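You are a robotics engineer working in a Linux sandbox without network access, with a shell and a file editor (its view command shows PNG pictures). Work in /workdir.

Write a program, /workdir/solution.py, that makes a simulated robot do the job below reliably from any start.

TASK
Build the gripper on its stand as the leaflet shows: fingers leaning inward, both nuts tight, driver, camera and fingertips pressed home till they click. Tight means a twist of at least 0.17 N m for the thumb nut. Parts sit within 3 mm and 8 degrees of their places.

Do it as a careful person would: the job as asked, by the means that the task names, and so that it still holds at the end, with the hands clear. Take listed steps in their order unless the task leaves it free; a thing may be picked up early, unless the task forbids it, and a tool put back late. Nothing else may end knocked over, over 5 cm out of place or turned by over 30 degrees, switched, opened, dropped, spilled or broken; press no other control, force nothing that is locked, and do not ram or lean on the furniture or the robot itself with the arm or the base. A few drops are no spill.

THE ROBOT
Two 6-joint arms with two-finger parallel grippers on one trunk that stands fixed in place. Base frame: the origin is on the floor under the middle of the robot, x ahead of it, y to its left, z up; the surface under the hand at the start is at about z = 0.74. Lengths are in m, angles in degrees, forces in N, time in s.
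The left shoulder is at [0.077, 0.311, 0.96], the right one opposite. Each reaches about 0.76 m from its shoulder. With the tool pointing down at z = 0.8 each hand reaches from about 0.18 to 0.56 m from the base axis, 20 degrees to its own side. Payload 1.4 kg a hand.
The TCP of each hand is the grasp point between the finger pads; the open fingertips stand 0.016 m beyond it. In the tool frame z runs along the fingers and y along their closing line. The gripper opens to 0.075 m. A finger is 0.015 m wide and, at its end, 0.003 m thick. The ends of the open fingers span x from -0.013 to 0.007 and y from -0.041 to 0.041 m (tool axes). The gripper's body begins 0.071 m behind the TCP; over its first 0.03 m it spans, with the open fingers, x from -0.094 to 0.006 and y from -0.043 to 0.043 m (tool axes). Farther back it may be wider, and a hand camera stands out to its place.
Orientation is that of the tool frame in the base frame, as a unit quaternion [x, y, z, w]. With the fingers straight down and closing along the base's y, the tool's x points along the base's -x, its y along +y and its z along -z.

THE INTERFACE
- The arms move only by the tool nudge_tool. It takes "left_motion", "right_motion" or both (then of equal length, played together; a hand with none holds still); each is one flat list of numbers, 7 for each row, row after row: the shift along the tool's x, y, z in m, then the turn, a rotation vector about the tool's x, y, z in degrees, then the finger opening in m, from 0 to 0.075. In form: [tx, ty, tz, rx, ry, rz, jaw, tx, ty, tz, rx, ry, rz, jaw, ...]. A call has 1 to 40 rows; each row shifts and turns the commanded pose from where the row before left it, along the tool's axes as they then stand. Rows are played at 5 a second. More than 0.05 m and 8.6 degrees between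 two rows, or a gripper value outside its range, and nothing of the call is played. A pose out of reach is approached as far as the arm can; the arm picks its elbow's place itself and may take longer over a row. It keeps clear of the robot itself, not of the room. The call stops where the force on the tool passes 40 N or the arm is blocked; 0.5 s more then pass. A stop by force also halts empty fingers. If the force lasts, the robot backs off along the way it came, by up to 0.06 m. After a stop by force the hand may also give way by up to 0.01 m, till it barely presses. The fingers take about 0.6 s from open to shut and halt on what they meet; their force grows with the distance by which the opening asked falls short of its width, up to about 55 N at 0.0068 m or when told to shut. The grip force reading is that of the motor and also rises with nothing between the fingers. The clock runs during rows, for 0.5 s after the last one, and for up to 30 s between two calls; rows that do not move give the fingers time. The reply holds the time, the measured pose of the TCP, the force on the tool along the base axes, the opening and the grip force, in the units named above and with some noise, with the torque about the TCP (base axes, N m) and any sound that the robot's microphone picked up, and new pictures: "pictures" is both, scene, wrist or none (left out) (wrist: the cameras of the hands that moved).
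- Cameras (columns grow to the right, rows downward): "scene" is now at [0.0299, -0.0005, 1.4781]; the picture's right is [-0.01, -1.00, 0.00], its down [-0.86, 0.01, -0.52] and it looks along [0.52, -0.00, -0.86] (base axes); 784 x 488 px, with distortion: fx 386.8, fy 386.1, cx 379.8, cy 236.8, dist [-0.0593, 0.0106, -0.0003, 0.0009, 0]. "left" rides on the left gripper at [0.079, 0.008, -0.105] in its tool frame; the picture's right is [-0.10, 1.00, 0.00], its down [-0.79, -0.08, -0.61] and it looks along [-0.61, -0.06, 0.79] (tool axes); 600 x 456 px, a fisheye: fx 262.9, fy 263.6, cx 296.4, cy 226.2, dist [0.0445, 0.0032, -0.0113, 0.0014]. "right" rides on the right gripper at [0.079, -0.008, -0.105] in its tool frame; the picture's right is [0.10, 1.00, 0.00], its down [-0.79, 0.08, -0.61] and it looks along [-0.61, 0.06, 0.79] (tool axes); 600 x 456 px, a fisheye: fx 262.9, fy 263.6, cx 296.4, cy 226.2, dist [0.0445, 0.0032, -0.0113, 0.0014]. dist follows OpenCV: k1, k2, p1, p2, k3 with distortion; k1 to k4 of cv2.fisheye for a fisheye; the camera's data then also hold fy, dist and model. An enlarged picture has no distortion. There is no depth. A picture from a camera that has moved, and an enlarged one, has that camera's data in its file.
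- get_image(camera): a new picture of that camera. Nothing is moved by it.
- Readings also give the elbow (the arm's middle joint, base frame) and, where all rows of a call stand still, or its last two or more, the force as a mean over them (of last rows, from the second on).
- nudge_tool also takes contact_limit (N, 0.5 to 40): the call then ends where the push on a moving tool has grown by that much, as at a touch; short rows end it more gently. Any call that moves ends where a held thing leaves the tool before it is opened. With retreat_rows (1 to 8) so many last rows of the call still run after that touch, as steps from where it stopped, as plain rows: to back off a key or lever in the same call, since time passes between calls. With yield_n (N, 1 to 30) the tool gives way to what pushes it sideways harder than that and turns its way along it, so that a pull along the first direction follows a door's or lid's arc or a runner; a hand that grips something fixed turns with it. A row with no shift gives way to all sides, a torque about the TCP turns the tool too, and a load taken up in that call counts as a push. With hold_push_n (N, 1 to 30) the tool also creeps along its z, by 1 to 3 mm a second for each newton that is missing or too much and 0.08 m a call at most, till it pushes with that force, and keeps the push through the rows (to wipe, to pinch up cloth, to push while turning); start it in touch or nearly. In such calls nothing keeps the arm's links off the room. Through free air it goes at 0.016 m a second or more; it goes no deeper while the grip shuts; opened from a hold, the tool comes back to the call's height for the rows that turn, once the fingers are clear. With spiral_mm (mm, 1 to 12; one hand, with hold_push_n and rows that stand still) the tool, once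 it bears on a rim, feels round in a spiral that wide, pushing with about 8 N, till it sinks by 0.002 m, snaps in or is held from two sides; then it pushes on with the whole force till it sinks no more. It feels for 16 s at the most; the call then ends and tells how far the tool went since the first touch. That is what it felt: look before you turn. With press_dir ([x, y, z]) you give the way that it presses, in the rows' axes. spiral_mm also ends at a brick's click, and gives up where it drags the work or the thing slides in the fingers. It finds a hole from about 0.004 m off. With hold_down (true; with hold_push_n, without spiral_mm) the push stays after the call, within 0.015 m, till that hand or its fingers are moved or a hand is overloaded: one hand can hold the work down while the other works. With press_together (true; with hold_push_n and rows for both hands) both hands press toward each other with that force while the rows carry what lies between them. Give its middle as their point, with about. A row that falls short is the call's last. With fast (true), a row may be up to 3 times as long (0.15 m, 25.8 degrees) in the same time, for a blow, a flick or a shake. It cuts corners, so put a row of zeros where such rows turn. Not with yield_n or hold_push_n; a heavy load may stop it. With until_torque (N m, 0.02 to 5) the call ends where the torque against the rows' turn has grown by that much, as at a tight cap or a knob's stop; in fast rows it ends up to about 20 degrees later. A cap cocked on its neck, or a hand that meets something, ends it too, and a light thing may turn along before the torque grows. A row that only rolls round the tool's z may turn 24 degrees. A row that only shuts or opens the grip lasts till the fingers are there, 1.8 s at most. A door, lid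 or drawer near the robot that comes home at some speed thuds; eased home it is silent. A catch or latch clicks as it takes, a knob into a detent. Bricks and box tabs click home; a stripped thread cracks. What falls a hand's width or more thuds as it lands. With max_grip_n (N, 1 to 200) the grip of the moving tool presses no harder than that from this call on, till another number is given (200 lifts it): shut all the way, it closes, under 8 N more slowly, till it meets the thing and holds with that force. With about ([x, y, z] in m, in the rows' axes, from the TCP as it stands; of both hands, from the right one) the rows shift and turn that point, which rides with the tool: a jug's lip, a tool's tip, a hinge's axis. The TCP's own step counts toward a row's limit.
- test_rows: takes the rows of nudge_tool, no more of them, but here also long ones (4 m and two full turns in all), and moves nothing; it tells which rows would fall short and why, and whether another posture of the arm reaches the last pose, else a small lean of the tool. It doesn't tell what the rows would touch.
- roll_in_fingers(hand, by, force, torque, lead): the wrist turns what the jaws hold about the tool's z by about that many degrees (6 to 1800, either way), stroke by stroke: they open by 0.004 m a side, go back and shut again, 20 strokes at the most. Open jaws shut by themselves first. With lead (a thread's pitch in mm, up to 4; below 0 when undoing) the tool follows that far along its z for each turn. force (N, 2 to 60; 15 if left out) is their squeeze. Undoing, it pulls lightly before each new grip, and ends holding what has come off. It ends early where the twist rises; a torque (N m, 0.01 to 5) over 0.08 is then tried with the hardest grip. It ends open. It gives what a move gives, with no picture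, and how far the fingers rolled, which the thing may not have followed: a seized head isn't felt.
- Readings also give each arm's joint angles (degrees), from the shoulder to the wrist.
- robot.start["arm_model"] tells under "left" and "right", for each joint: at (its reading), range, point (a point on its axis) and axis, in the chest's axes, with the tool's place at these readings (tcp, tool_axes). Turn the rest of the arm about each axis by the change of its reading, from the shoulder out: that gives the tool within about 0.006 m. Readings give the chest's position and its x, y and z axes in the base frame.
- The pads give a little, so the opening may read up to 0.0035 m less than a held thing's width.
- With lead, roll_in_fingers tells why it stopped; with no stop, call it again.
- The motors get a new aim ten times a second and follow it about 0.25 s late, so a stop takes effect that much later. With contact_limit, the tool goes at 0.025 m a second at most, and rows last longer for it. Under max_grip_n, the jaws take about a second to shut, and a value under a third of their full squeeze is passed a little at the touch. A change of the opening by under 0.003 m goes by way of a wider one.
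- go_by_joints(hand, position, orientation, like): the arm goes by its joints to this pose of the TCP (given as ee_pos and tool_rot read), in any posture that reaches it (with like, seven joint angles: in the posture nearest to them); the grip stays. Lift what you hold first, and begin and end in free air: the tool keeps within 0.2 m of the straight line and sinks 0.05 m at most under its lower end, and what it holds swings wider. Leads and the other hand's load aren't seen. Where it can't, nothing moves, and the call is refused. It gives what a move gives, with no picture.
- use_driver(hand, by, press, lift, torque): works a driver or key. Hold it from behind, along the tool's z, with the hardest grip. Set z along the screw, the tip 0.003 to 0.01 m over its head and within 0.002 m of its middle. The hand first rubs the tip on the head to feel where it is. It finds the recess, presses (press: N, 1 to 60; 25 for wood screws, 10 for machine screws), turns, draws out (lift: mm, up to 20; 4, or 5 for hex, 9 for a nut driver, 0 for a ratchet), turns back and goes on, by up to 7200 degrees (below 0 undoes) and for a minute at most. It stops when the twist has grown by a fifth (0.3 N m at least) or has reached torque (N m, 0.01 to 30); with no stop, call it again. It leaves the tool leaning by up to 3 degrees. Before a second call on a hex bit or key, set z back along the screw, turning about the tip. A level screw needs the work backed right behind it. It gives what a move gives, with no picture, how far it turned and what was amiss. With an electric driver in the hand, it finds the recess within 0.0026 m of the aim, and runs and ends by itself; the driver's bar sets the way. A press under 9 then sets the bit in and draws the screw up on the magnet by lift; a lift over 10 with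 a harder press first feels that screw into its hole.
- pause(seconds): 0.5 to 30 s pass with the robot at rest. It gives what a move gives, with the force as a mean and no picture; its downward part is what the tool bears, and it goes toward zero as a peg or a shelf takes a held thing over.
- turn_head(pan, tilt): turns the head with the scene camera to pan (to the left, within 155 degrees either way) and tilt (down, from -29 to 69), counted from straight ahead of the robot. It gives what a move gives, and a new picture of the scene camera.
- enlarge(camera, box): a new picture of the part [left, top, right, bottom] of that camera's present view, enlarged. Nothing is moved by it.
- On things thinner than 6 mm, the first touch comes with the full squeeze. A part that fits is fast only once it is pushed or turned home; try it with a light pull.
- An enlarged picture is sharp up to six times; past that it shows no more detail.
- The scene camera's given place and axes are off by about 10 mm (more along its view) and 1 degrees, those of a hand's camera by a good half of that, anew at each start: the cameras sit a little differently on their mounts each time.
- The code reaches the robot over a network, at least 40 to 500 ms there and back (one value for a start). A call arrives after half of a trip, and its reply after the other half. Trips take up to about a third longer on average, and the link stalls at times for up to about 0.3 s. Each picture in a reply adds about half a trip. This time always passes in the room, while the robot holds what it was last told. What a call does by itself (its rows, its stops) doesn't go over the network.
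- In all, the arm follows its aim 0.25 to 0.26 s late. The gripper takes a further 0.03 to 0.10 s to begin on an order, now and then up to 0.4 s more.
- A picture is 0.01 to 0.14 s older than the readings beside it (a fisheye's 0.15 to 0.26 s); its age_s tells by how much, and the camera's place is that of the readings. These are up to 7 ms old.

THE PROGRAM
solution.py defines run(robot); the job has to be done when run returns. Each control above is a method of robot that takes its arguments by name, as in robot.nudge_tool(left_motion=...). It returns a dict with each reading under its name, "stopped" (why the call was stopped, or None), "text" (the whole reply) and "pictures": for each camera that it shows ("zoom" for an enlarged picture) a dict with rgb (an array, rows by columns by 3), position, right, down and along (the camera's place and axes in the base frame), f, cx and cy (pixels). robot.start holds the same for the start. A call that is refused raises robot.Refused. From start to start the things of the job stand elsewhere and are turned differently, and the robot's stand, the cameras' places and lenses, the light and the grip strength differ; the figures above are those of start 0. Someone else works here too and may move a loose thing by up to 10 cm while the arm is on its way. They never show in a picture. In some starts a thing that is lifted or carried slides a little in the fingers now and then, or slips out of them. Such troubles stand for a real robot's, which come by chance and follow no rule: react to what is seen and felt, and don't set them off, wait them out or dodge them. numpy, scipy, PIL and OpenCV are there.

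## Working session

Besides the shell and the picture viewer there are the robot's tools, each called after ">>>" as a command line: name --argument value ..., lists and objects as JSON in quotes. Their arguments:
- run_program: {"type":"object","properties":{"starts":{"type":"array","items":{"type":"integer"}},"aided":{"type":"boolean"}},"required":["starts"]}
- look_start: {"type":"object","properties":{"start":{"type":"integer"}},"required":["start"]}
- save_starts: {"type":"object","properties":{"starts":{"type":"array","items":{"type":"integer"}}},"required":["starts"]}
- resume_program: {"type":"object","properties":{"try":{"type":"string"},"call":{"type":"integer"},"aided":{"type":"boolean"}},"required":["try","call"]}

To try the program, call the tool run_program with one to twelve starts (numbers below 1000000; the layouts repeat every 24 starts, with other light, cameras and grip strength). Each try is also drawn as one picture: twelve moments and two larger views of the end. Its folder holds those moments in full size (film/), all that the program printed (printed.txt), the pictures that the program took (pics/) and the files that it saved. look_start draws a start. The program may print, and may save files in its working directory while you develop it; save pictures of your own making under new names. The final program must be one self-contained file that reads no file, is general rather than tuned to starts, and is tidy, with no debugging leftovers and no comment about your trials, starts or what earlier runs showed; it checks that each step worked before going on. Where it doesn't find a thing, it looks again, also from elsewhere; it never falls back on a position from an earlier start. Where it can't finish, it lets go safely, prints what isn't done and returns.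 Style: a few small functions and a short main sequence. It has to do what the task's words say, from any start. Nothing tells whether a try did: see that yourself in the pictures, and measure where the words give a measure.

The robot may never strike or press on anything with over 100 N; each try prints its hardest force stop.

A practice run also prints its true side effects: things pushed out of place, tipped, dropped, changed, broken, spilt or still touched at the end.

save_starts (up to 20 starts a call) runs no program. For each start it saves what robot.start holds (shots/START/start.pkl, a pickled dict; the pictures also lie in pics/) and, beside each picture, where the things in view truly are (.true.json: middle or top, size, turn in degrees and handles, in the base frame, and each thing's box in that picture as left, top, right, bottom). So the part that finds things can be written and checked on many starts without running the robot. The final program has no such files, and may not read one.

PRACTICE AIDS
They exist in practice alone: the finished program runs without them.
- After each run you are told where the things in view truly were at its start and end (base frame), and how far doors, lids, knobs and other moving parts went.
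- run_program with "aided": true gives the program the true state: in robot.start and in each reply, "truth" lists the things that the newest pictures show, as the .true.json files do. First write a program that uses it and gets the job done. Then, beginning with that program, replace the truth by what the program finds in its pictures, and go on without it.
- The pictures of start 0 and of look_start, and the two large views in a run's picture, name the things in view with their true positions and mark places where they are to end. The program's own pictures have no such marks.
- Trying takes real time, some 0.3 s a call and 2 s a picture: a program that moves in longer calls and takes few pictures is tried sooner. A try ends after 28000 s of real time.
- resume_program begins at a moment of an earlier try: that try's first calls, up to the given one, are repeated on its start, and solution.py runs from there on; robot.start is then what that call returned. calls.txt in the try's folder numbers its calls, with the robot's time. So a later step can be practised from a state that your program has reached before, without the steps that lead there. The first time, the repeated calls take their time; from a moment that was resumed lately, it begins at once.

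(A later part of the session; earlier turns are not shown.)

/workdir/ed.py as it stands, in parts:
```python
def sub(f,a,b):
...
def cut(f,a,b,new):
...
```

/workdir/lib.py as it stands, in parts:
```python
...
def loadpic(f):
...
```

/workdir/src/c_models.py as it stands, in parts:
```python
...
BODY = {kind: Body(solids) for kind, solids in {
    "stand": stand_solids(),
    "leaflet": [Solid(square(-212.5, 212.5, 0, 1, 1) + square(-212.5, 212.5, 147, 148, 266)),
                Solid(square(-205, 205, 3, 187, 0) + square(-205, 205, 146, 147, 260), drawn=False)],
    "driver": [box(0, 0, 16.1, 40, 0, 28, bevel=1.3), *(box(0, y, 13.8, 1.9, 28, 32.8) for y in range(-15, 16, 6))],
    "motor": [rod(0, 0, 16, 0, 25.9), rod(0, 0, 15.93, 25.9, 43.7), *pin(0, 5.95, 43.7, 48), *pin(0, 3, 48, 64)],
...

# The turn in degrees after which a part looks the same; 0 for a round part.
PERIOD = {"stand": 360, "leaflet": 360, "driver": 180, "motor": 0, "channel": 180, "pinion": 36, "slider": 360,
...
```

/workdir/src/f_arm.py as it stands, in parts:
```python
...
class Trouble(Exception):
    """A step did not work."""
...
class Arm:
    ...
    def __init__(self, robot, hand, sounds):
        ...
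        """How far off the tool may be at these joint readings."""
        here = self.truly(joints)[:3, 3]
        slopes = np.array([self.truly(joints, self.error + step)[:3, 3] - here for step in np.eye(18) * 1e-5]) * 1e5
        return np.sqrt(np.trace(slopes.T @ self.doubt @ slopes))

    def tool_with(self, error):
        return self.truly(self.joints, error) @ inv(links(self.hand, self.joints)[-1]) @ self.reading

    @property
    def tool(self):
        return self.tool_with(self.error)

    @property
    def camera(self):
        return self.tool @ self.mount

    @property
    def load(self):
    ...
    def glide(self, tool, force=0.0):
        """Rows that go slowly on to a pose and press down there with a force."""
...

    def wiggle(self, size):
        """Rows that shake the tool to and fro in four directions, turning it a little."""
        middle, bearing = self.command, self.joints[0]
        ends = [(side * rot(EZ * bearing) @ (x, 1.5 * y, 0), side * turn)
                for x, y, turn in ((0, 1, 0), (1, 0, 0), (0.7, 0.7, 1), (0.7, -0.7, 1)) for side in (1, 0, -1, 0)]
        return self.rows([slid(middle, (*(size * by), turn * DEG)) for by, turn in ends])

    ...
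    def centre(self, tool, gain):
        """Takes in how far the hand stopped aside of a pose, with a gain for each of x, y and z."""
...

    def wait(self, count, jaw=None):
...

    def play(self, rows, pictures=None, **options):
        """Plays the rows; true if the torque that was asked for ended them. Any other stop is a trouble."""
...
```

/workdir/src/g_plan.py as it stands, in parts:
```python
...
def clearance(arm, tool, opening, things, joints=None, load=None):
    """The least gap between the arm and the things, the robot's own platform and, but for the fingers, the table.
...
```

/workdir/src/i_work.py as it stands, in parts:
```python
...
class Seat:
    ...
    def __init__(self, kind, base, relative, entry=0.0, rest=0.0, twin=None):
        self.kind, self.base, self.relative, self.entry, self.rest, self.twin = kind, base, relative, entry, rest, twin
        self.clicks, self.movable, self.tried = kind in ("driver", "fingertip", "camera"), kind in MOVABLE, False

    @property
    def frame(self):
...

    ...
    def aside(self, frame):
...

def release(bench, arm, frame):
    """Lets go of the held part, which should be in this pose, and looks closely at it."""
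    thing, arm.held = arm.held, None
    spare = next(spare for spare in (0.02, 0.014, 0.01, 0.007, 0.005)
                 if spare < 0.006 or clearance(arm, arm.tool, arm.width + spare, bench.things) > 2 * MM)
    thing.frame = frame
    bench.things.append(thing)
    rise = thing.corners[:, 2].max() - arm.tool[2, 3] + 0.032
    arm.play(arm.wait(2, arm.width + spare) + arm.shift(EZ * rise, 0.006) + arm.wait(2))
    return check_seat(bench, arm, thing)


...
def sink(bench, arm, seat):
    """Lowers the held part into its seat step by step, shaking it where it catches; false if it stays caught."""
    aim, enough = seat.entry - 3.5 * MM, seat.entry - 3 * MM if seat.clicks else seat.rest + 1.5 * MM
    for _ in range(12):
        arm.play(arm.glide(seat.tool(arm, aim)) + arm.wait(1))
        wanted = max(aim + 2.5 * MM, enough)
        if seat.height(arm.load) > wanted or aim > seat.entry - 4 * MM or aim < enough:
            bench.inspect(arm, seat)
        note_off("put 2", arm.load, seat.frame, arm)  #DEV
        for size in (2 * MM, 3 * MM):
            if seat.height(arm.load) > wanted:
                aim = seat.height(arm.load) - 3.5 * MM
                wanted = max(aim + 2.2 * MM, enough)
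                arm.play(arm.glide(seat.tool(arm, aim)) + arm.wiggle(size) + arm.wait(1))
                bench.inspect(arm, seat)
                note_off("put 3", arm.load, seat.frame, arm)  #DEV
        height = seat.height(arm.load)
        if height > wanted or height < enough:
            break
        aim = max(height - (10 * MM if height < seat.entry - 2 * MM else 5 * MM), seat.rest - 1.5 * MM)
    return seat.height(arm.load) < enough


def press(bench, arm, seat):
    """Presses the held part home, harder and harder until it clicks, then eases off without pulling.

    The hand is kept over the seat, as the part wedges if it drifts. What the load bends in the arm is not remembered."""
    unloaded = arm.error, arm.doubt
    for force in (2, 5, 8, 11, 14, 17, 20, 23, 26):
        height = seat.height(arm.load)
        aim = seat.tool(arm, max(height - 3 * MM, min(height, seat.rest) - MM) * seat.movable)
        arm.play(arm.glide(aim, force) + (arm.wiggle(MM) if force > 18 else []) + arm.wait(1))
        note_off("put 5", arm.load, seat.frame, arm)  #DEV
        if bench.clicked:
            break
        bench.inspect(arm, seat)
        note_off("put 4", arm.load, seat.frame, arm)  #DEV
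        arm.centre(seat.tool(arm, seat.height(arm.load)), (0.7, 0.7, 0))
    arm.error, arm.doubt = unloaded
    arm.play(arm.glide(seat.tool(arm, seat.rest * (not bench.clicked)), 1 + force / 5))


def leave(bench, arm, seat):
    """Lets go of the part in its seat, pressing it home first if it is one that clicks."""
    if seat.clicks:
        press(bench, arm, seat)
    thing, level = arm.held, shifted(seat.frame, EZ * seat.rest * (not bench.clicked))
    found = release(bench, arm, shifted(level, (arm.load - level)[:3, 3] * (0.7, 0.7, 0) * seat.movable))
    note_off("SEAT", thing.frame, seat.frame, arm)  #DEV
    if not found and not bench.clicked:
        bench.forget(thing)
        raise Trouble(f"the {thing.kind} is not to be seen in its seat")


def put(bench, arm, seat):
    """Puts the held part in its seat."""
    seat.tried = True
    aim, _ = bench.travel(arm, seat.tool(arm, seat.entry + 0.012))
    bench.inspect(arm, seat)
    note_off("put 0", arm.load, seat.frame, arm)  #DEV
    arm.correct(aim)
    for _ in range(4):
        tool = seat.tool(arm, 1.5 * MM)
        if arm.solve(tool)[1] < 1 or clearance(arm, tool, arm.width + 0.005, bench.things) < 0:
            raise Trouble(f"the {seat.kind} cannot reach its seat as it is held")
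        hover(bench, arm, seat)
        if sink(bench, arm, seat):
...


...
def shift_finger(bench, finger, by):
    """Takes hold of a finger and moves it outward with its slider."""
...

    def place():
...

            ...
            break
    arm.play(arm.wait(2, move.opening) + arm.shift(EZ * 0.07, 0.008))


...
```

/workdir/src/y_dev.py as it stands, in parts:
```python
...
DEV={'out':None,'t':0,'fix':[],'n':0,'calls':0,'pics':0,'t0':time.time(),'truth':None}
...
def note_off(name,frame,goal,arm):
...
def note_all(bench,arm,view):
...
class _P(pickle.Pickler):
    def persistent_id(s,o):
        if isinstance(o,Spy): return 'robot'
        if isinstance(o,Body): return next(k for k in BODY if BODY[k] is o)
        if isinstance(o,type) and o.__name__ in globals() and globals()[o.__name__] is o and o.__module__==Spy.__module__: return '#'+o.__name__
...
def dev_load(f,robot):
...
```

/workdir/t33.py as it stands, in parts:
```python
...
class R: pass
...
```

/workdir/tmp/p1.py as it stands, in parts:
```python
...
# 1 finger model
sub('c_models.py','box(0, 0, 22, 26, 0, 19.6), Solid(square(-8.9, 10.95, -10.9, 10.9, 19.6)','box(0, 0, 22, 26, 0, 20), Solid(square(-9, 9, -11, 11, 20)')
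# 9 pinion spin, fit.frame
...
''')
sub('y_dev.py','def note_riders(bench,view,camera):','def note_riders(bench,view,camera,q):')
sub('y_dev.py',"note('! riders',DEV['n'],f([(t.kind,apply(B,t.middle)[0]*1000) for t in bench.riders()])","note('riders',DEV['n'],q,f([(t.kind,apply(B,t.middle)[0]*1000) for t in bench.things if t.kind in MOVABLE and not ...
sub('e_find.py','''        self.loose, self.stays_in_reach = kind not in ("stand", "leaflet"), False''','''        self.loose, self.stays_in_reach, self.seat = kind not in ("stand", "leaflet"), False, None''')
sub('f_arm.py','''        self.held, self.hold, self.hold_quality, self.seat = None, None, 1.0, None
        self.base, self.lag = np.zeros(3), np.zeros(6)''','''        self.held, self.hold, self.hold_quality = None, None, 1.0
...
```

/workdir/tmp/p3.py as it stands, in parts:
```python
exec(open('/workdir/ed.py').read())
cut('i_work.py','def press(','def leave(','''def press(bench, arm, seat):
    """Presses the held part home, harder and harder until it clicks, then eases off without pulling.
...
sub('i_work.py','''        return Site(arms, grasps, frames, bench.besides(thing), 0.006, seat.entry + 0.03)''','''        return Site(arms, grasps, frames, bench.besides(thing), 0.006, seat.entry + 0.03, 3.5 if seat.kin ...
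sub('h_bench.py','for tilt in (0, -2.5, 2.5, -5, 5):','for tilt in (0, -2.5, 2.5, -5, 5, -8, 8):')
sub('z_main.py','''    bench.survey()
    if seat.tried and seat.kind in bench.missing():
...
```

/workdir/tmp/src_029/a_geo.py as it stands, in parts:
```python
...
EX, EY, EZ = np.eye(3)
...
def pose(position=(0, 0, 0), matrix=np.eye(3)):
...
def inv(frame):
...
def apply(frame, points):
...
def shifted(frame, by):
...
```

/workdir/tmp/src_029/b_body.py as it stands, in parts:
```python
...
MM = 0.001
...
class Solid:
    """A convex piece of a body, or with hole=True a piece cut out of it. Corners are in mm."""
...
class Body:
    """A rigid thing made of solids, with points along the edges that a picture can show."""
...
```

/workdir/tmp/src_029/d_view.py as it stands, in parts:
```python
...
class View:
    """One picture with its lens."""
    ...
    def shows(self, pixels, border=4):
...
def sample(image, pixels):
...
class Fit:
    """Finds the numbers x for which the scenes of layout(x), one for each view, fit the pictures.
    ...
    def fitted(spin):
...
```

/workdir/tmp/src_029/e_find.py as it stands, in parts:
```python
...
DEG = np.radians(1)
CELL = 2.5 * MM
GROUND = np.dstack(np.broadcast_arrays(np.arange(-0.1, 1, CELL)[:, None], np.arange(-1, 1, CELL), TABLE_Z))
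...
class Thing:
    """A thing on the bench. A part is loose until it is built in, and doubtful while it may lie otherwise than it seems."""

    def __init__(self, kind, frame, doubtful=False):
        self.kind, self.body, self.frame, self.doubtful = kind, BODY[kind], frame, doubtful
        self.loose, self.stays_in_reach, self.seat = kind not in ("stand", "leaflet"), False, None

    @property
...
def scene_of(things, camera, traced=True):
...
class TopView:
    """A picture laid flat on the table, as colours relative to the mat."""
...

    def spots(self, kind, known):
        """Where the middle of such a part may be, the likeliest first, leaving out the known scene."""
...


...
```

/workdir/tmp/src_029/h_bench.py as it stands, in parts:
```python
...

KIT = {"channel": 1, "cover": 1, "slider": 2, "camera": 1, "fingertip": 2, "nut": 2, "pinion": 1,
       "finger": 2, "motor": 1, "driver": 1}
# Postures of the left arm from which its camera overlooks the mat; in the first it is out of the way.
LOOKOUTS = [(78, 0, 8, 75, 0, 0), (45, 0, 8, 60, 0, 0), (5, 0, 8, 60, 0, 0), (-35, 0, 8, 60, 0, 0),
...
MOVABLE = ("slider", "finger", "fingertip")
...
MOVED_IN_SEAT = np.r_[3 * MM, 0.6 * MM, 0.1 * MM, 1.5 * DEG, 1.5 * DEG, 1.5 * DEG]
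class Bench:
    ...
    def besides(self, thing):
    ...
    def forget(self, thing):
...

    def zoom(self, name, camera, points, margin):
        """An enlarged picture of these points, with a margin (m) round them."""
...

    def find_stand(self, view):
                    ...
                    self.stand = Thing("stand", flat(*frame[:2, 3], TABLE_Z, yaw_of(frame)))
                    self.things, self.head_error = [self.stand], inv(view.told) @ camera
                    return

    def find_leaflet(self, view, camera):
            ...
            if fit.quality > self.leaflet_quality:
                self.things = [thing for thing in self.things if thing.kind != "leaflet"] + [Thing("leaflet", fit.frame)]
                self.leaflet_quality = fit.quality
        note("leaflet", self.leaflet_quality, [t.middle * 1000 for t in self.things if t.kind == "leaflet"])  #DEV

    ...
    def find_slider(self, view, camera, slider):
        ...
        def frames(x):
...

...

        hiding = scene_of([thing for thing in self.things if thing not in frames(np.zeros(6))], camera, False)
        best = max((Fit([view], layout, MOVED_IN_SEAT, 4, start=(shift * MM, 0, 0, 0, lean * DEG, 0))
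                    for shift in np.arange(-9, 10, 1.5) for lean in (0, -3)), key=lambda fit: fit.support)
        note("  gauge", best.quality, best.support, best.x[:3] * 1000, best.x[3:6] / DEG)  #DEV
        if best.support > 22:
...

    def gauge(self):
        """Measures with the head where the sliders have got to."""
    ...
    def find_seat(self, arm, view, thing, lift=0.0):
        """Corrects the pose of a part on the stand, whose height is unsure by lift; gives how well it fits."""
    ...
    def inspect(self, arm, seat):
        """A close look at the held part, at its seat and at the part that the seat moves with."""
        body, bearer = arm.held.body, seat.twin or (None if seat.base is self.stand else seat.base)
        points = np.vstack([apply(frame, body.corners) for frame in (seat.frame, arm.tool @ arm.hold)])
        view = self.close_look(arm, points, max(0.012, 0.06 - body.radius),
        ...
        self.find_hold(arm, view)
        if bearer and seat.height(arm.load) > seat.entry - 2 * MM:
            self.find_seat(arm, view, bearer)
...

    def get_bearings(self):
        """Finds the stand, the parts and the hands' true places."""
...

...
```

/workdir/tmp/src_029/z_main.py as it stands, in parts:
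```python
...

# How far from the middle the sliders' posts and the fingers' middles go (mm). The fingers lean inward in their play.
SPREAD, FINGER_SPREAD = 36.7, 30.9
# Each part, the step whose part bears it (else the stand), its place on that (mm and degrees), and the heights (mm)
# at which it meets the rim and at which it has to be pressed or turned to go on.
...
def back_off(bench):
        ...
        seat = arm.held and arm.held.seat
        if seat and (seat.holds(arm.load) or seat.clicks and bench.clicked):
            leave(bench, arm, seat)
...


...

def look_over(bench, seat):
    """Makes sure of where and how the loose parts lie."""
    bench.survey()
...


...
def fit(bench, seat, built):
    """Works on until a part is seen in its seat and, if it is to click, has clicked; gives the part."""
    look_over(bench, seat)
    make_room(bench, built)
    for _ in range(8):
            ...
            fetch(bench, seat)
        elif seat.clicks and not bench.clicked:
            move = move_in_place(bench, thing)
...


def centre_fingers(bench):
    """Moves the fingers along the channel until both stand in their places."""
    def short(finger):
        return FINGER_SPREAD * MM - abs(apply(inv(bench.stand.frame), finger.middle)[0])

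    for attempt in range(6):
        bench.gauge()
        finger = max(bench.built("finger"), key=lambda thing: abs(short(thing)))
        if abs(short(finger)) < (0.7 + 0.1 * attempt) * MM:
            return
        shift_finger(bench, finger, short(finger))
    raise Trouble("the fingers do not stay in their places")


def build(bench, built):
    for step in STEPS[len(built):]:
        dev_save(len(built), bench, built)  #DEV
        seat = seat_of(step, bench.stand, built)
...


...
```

```bash
cd /workdir && cat > t42.py <<'E'
exec(open('t33.py').read().split("if __name__")[0])
seen={}
for c in sorted(glob.glob('runs/0[23]*/ck_0_*')):
    if c>'runs/027': s=int(c.split('/')[1].split('start')[1]);seen[s%24]=c
def first_head(c):
    d=os.path.dirname(c);return View(loadpic(sorted(glob.glob(d+'/pics/*_scene.png'),key=lambda f:int(f.split('/')[-1].split('_')[0]))[1]))
if __name__=='__main__':
  ims=[]
  for s in sorted(seen):
    b,built=dev_load(seen[s],R());v=first_head(seen[s]);top=TopView(v,v.told@b.head_error)
    im=sample(v.rgb,top.pixels).copy();c=top.colour
    m=((c[...,2]<-.35)&(c[...,1]>.2)&v.shows(top.pixels)).astype(np.uint8);m=cv2.morphologyEx(m,cv2.MORPH_CLOSE,np.ones((5,5)))
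    n,lab,st,_=cv2.connectedComponentsWithStats(m);k=1+st[1:,4].argmax()
    print(s,np.sort(st[1:,4])[::-1][:3]*6.25,c[lab==k].mean(0).round(1),end='; ')
    cv2.polylines(im,[cv2.convexHull(cv2.findNonZero((lab==k).astype(np.uint8)))],True,(255,0,255),2)
    ims.append(cv2.resize(im[100:][::-1,::-1,::-1],None,fx=.45,fy=.45,interpolation=cv2.INTER_AREA))
  while len(ims)%4: ims.append(ims[0]*0)
  cv2.imwrite('tmp/m.png',np.vstack([np.hstack(ims[i:i+4]) for i in range(0,len(ims),4)]))
E
python t42.py
```

```text
0 [31375.     418.75   412.5 ] [ 0.9  0.3 -0.7]; 1 [51568.75  1150.     456.25] [ 2.3  0.3 -0.9]; 2 [57587.5    781.25   475.  ] [ 2.6  0.3 -0.9]; 3 [59537.5    562.5    431.25] [ 2.7  0.3 -0.9]; 4 [531.25 431.25 425.  ] [-0.4  0.7 -0.5]; 5 [65968.75  1825.     531.25] [ 2.8  0.3 -0.9]; 6 [25793.75   387.5    368.75] [ 0.   0.4 -0.6]; 7 [59637.5   375.    375. ] [ 2.8  0.3 -0.9]; 8 [62862.5   1756.25   862.5 ] [ 2.8  0.3 -0.9]; 9 [65793.75   600.     462.5 ] [ 2.9  0.3 -0.9]; 10 [49156.25  1418.75   443.75] [ 2.2  0.3 -0.8]; 11 [31993.75   512.5    400.  ] [ 1.   0.3 -0.7]; 12 [35593.75   550.     543.75] [ 1.2  0.3 -0.8]; 13 [71200.    2793.75  1743.75] [ 3.   0.3 -0.9]; 14 [53168.75   431.25   425.  ] [ 2.3  0.3 -0.8]; 15 [52206.25   381.25   375.  ] [ 2.5  0.3 -0.9]; 16 [67131.25   500.     431.25] [ 3.   0.3 -0.9]; 17 [50750.     450.     431.25] [ 2.3  0.3 -0.9]; 18 [24531.25  1431.25   537.5 ] [-0.   0.4 -0.7]; 19 [61125.     531.25   462.5 ] [ 2.7  0.3 -0.8]; 20 [43293.75   506.25   412.5 ] [ 2.   0.3 -0.8]; 21 [72731.25   406.25   381.25] [ 3.1  0.3 -0.9]; 22 [58981.25   450.     437.5 ] [ 2.7  0.3 -0.9]; 23 [25625.     593.75   512.5 ] [ 0.   0.4 -0.7]; 
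```

View /workdir/tmp/m.png

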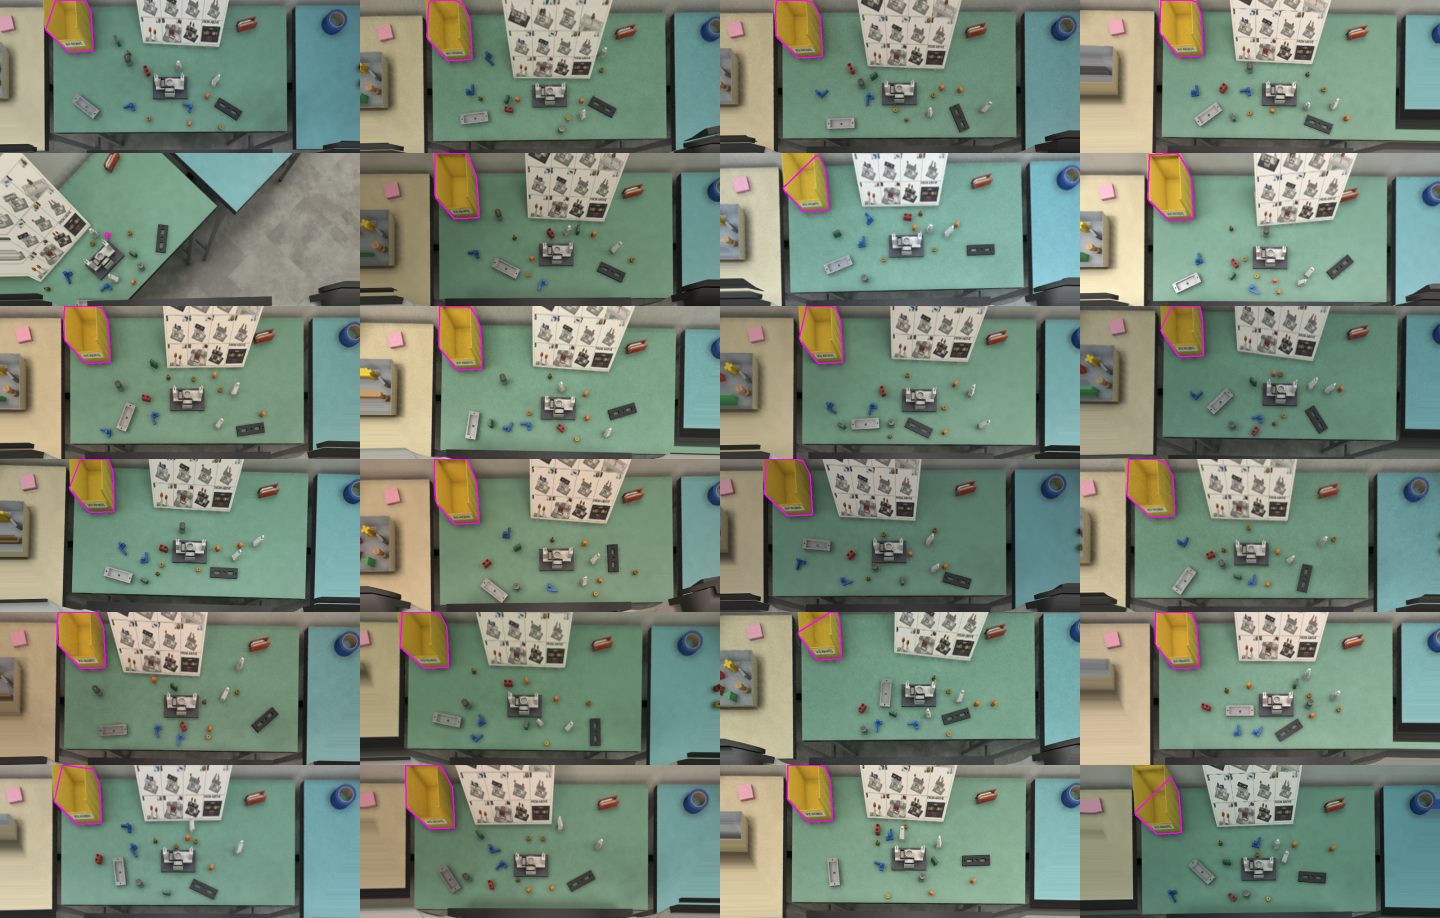

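```bash
cd /workdir && cp -r src tmp/src_031 && python - <<'E'
exec(open('ed.py').read())
# bin
sub('e_find.py','''    def __init__(self, kind, frame, doubtful=False):
        self.kind, self.body, self.frame, self.doubtful = kind, BODY[kind], frame, doubtful
        self.loose, self.stays_in_reach, self.seat = kind not in ("stand", "leaflet"), False, None
''','''    def __init__(self, kind, frame, doubtful=False, body=None):
        self.kind, self.body, self.frame, self.doubtful = kind, body or BODY[kind], frame, doubtful
        self.loose, self.stays_in_reach, self.seat = kind in KIT, False, None
''')
sub('h_bench.py','''KIT = {"channel": 1, "cover": 1, "slider": 2, "camera": 1, "fingertip": 2, "nut": 2, "pinion": 1,
       "finger": 2, "motor": 1, "driver": 1}
''','')
sub('c_models.py','''# The turn in degrees after''','''KIT = {"channel": 1, "cover": 1, "slider": 2, "camera": 1, "fingertip": 2, "nut": 2, "pinion": 1,
       "finger": 2, "motor": 1, "driver": 1}
# The turn in degrees after''')
sub('e_find.py','''    def spots(self, kind, known):''','''    def bins(self):
        """Blocks that take up all the room where a big yellow thing may stand."""
        yellow = (self.colour[..., 1] > 0.2) & (self.colour[..., 2] < -0.35) & self.view.shows(self.pixels)
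        yellow = cv2.dilate(yellow.astype(np.uint8), np.ones((5, 5)))
        outlines = [cv2.approxPolyDP(cv2.convexHull(outline), 2, True)[:, 0]
                    for outline in cv2.findContours(yellow, cv2.RETR_EXTERNAL, cv2.CHAIN_APPROX_SIMPLE)[0]
                    if cv2.contourArea(outline) * CELL ** 2 > 0.015]
        return [Body([Solid([GROUND[row, column] / MM + EZ * up for column, row in outline for up in (0, 130)], drawn=False)])
                for outline in outlines]

    def spots(self, kind, known):''')
sub('h_bench.py','''                    self.things, self.head_error = [self.stand], inv(view.told) @ camera
''','''                    bins = [Thing("bin", pose(), body=body) for body in TopView(view, camera).bins()]
                    self.things, self.head_error = [self.stand, *bins], inv(view.told) @ camera
''')
sub('h_bench.py','''        things = [thing for thing in self.things if thing.kind != "leaflet"]
        things.sort''','''        things = [thing for thing in self.things if thing.kind not in ("leaflet", "bin")]
        things.sort''')
sub('y_dev.py',"return next(k for k in BODY if BODY[k] is o)","return next((k for k in BODY if BODY[k] is o),None)")
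# bearer
cut('h_bench.py','''        if bearer and seat.height(arm.load) > seat.entry - 2 * MM:''','''    def get_bearings''','''        if bearer and seat.height(arm.load) > seat.entry + (0.5 if seat.clicks else -2) * MM:
            if 0 < self.find_seat(arm, view, bearer) < 0.47 and bearer.kind == "finger":
                self.things.remove(bearer)
                raise Trouble("the finger is not to be seen in its seat")
        note_all(self, arm, view)  #DEV

''')
sub('h_bench.py','''        """A close look at the held part, at its seat and at the part that the seat moves with."""''',
'''        """A close look at the held part, at its seat and at the part that the seat moves with.

        A finger is not followed while its tip touches it, as the hand would lever it off its post."""''')
# sideways lean
sub('h_bench.py','''        best = max((Fit([view], layout, MOVED_IN_SEAT, 4, start=(shift * MM, 0, 0, 0, lean * DEG, 0))
                    for shift in np.arange(-9, 10, 1.5) for lean in (0, -3)), key=lambda fit: fit.support)
''','''        best = fitted([(shift * MM, 0, 0, 0, lean * DEG, 0) for shift in np.arange(-9, 10, 1.5) for lean in (0, -3)])
        if best.quality < 0.7:
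            best = fitted([best.x] + [(shift * MM, 0, 0, roll * DEG, -2 * DEG, 0)
                                      for shift in np.arange(-9, 10, 1.5) for roll in (-3.5, -2, 2, 3.5)])
''')
sub('h_bench.py','''        hiding = scene_of([thing for thing in self.things if thing not in frames(np.zeros(6))], camera, False)
''','''        def fitted(starts):
            return max((Fit([view], layout, MOVED_IN_SEAT, 4, start=start) for start in starts), key=lambda fit: fit.support)

        hiding = scene_of([thing for thing in self.things if thing not in frames(np.zeros(6))], camera, False)
''')
# sink
cut('i_work.py','''        for size in (2 * MM, 3 * MM):''','''        height = seat.height(arm.load)
        if height > wanted or''','''        for force, size in ((1.5, 0), (3, 0), (3, 1), (3, 2)) if seat.kind == "fingertip" else ((0, 2), (0, 3)):
            if seat.height(arm.load) > wanted:
                aim = seat.height(arm.load) - 3.5 * MM
                wanted = max(aim + 2.2 * MM, enough)
                arm.centre(seat.tool(arm, aim), (0.6, 0.6, 0))
                arm.play(arm.glide(seat.tool(arm, aim), force) + arm.wiggle(size * MM) + arm.wait(1))
                bench.inspect(arm, seat)
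                note_off("put 3", arm.load, seat.frame, arm)  #DEV
''')
sub('f_arm.py','''for by, turn in ends])''','''for by, turn in ends if size])''')
# press
cut('i_work.py','def press(bench','def put(bench','''def press(bench, arm, seat):
    """Presses the held part home, harder and harder until it clicks, then eases off without pulling.

    The hand is kept over the seat, as the part wedges if it drifts. What the load bends in the arm is not remembered."""
    unloaded = arm.error, arm.doubt
    for force in (2, 5, 8, 11, 14, 17, 20, 23, 26):
        height = seat.height(arm.load)
        if height < -5 * MM:
            raise Trouble(f"nothing bears the {seat.kind}")
        aim = seat.tool(arm, max(height - 3 * MM, min(height, seat.rest) - MM) * seat.movable)
        arm.play(arm.glide(aim, force) + arm.wiggle(MM * (force > 18)) + arm.wait(4))
        note_off("put 5", arm.load, seat.frame, arm)  #DEV
        if bench.home(seat):
            break
        bench.inspect(arm, seat)
        note_off("put 4", arm.load, seat.frame, arm)  #DEV
        arm.centre(seat.tool(arm, seat.height(arm.load)), (0.7, 0.7, 0))
    else:
        seat.bottomed += seat.height(arm.load) < 1.5 * MM
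    arm.error, arm.doubt = unloaded
    arm.play(arm.glide(seat.tool(arm, 0 if bench.home(seat) or seat.bottomed else seat.rest), 1 + force / 5))


def leave(bench, arm, seat):
    """Lets go of the part in its seat, pressing it home first if it is one that clicks."""
    if seat.clicks:
        press(bench, arm, seat)
    thing, level = arm.held, shifted(seat.frame, EZ * (0 if bench.home(seat) or seat.bottomed else seat.rest))
    found = release(bench, arm, shifted(level, (arm.load - level)[:3, 3] * (0.7, 0.7, 0) * seat.movable))
    note_off("SEAT", thing.frame, seat.frame, arm)  #DEV
    if not found and not bench.home(seat):
        bench.forget(thing)
        raise Trouble(f"the {thing.kind} is not to be seen in its seat")


''')
cut('h_bench.py','''    @property
    def clicked''','''    def zoom''','''    def home(self, seat):
        """Whether a catch holds the part: its click was the last sound, or two hard presses found the part right down."""
        return seat.clicks and (self.sounds[-1:] == ["snap"] or seat.bottomed > 1)

''')
sub('i_work.py','''        self.clicks, self.movable, self.tried = kind in ("driver", "fingertip", "camera"), kind in MOVABLE, False
''','''        self.clicks, self.movable = kind in ("driver", "fingertip", "camera"), kind in MOVABLE
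        self.tried, self.bottomed = False, 0
''')
sub('z_main.py','seat.clicks and bench.clicked','bench.home(seat)')
sub('z_main.py','elif seat.clicks and not bench.clicked:','elif seat.clicks and not bench.home(seat):')
# release
cut('i_work.py','def release(bench','    thing.frame = frame\n    bench.things.append','''def wide_opening(arm, things):
    """How far the jaws can open where they stand."""
    return next(arm.width + spare for spare in (0.03, 0.02, 0.014, 0.01, 0.007, 0.005)
                if spare < 0.006 or clearance(arm, arm.tool, arm.width + spare, things) > max(2 * MM, spare - 0.025))


def release(bench, arm, frame):
    """Lets go of the held part, which should be in this pose, and looks closely at it."""
    thing, arm.held, opening = arm.held, None, wide_opening(arm, bench.things)
''')
sub('i_work.py','arm.play(arm.wait(2, arm.width + spare) + arm.shift','arm.play(arm.wait(2, opening) + arm.shift')
sub('i_work.py','arm.play(arm.wait(2, move.opening) + arm.shift(EZ * 0.07, 0.008))','arm.play(arm.wait(2, wide_opening(arm, bench.besides(finger))) + arm.shift(EZ * 0.07, 0.008))')
# centring
sub('z_main.py','''# How far from the middle the sliders' posts and the fingers' middles go (mm). The fingers lean inward in their play.
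SPREAD, FINGER_SPREAD = 36.7, 30.9
''','''# How far from the middle the sliders' posts go (mm).
SPREAD = 36.7
''')
cut('z_main.py','def centre_fingers','def build','''def centre_fingers(bench):
    """Moves the fingers along the channel until both stand in their places, and rights one that leans aside."""
    def short(finger):
        return SPREAD * MM - abs(apply(inv(bench.stand.frame) @ finger.frame, EZ * 0.01)[0])

    for attempt in range(6):
        bench.gauge()
        finger = max(bench.built("finger"), key=lambda thing: abs(short(thing)))
        if abs(short(finger)) < (1 + 0.1 * attempt) * MM:
            finger = max(bench.built("finger"), key=lambda thing: abs(thing.frame[2, 1]))
            if abs(finger.frame[2, 1]) < (2.2 + 0.5 * attempt) * DEG:
                return
        shift_finger(bench, finger, short(finger))
    raise Trouble("the fingers do not stay in their places")


''')
sub('z_main.py','''    look_over(bench, seat)
    make_room''','''    if seat.base not in bench.things:
        number = built.index(seat.base)
        built[number] = seat.base = fit(bench, seat.base.seat, built)
    look_over(bench, seat)
    make_room''')
sub('z_main.py','''has clicked; gives the part."""''','''has clicked; gives the part.

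    If the part that bears it has come off, that is fitted again first."""''')
E
grep -n "clicked" src/*.py | cut -c1-140; ./mk.sh; sed -n '/^class View/,/^class Fit/p' src/d_view.py | grep -n "def cover" -A14; sed -n '/^class Trace/,/def moved/p' src/d_view.py
```

```text
src/z_main.py:102:    """Works on until a part is seen in its seat and, if it is to click, has clicked; gives the part.
2222 solution.py
38:    def cover(self, scene):
39-        """A mask of the pixels that the bodies of a scene cover."""
40-        mask = np.zeros((self.height, self.width), np.uint8)
41-        for body, frame, _ in scene:
42-            for solid in body.filled:
43-                corners = apply(frame, solid.corners)
44-                if corners[:, 2].min() > 0.005:
45-                    cv2.fillConvexPoly(mask, cv2.convexHull((8 * self.project(corners)).astype(np.int32)), 1, shift=3)
46-        return mask
47-
48-    def grain(self, shrink):
49-        """The direction and sureness of the edge at each pixel of the shrunk picture."""
50-        if shrink not in self.grains:
51-            small = cv2.resize(self.tone, None, fx=1 / shrink, fy=1 / shrink, interpolation=cv2.INTER_AREA)
52-            dx, dy = (cv2.Sobel(small, cv2.CV_32F, *order) / 8 for order in ((1, 0), (0, 1)))
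class Trace:
    """The edges that one view should show. A scene is a list of (body, pose in the camera, traced)."""

    def __init__(self, view, scene):
        self.view, self.pieces = view, []
        for index, (body, frame, traced) in enumerate(scene):
            if not traced:
                continue
            numbers, points = body.edges_from(inv(frame)[:3, 3])
            sharp = apply(frame, body.points[numbers])
            pixels = view.project(sharp)
            stride = view.project(sharp + body.along[numbers] @ frame[:3, :3].T * MM) - pixels
            cell = np.column_stack([pixels // 2.5, np.arctan2(*stride.T) % np.pi // 0.8])
            scale = view.focal[0] * MM / np.linalg.norm(sharp, axis=1)
            seen = np.flatnonzero(view.shows(pixels) & (sharp[:, 2] > 0.01)
                                  & (np.linalg.norm(stride, axis=1) > 0.2 * scale))
            for other, there, _ in scene:
                seen = seen[~other.hides(apply(inv(there), sharp[seen]), inv(there)[:3, 3])]
            seen = seen[np.unique(cell[seen], axis=0, return_index=True)[1]]
            self.pieces.append((index, numbers[seen], points[seen], body.along[numbers[seen]]))
        self.owner = np.concatenate([np.full(len(p[1]), p[0]) for p in self.pieces])

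    def points(self, scene, slide=0.0):
        return np.vstack([apply(scene[index][1], points + slide * along) for index, _, points, along in self.pieces])

    def pixels(self, scene, slide=0.0):
        return self.view.project(self.points(scene, slide))

    def aim(self, scene):
        self.origin = self.pixels(scene)
        self.tangent = unit(self.pixels(scene, 0.1 * MM) - self.origin)
        self.normal = self.tangent[:, ::-1] * (1, -1)

    def search(self, scene, reach):
        """Lists the strongest steps in tone across each edge, within reach (pixels)."""
        self.aim(scene)
        stride = max(0.5, reach / 14)
        across = np.arange(-reach - 1.5, reach + 1.6, stride)
        spots = (self.origin[:, None, None] + across[:, None, None] * self.normal[:, None, None]
                 + np.array([-1.5, 0, 1.5])[:, None] * self.tangent[:, None, None])
        profile = sample(self.view.tone, spots).mean(2)
        step = np.linalg.norm(profile[:, 2:] - profile[:, :-2], axis=2) / (2 * stride)
        before, here, after = step[:, :-2], step[:, 1:-1], step[:, 2:]
        strength = np.where((here > before) & (here >= after) & (here > 1.6), here, 0)
        place = across[2:-2] + stride * (after - before) / np.maximum(2 * (2 * here - before - after), 1e-6)
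        best = np.argsort(-strength, axis=1)[:, :4]
        self.strength = np.take_along_axis(strength, best, 1)
        self.place = np.where(self.strength > 0, np.take_along_axis(place, best, 1), 1e3)

    def moved(self, scene):
```

```bash
cd /workdir && ls src && wc -l src/* && cat mk.sh && cat t42.py | head -60
```

```text
a_geo.py
b_body.py
c_models.py
d_view.py
e_find.py
f_arm.py
g_plan.py
h_bench.py
i_work.py
y_dev.py
z_main.py
   128 src/a_geo.py
   127 src/b_body.py
    96 src/c_models.py
   236 src/d_view.py
   162 src/e_find.py
   207 src/f_arm.py
   195 src/g_plan.py
   366 src/h_bench.py
   448 src/i_work.py
    84 src/y_dev.py
   173 src/z_main.py
  2222 total
#!/bin/bash
cd /workdir
if [ "$1" = final ]; then cat $(ls src/[a-z]_*.py | grep -v y_dev) | grep -v '#DEV$' > solution.py; else cat src/[a-z]_*.py > solution.py; fi
python -c "import ast;ast.parse(open('solution.py').read())"; wc -l solution.py
exec(open('t33.py').read().split("if __name__")[0])
seen={}
for c in sorted(glob.glob('runs/0[23]*/ck_0_*')):
    if c>'runs/027': s=int(c.split('/')[1].split('start')[1]);seen[s%24]=c
def first_head(c):
    d=os.path.dirname(c);return View(loadpic(sorted(glob.glob(d+'/pics/*_scene.png'),key=lambda f:int(f.split('/')[-1].split('_')[0]))[1]))
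if __name__=='__main__':
  ims=[]
  for s in sorted(seen):
    b,built=dev_load(seen[s],R());v=first_head(seen[s]);top=TopView(v,v.told@b.head_error)
    im=sample(v.rgb,top.pixels).copy();c=top.colour
    m=((c[...,2]<-.35)&(c[...,1]>.2)&v.shows(top.pixels)).astype(np.uint8);m=cv2.morphologyEx(m,cv2.MORPH_CLOSE,np.ones((5,5)))
    n,lab,st,_=cv2.connectedComponentsWithStats(m);k=1+st[1:,4].argmax()
    print(s,np.sort(st[1:,4])[::-1][:3]*6.25,c[lab==k].mean(0).round(1),end='; ')
    cv2.polylines(im,[cv2.convexHull(cv2.findNonZero((lab==k).astype(np.uint8)))],True,(255,0,255),2)
    ims.append(cv2.resize(im[100:][::-1,::-1,::-1],None,fx=.45,fy=.45,interpolation=cv2.INTER_AREA))
  while len(ims)%4: ims.append(ims[0]*0)
  cv2.imwrite('tmp/m.png',np.vstack([np.hstack(ims[i:i+4]) for i in range(0,len(ims),4)]))
```

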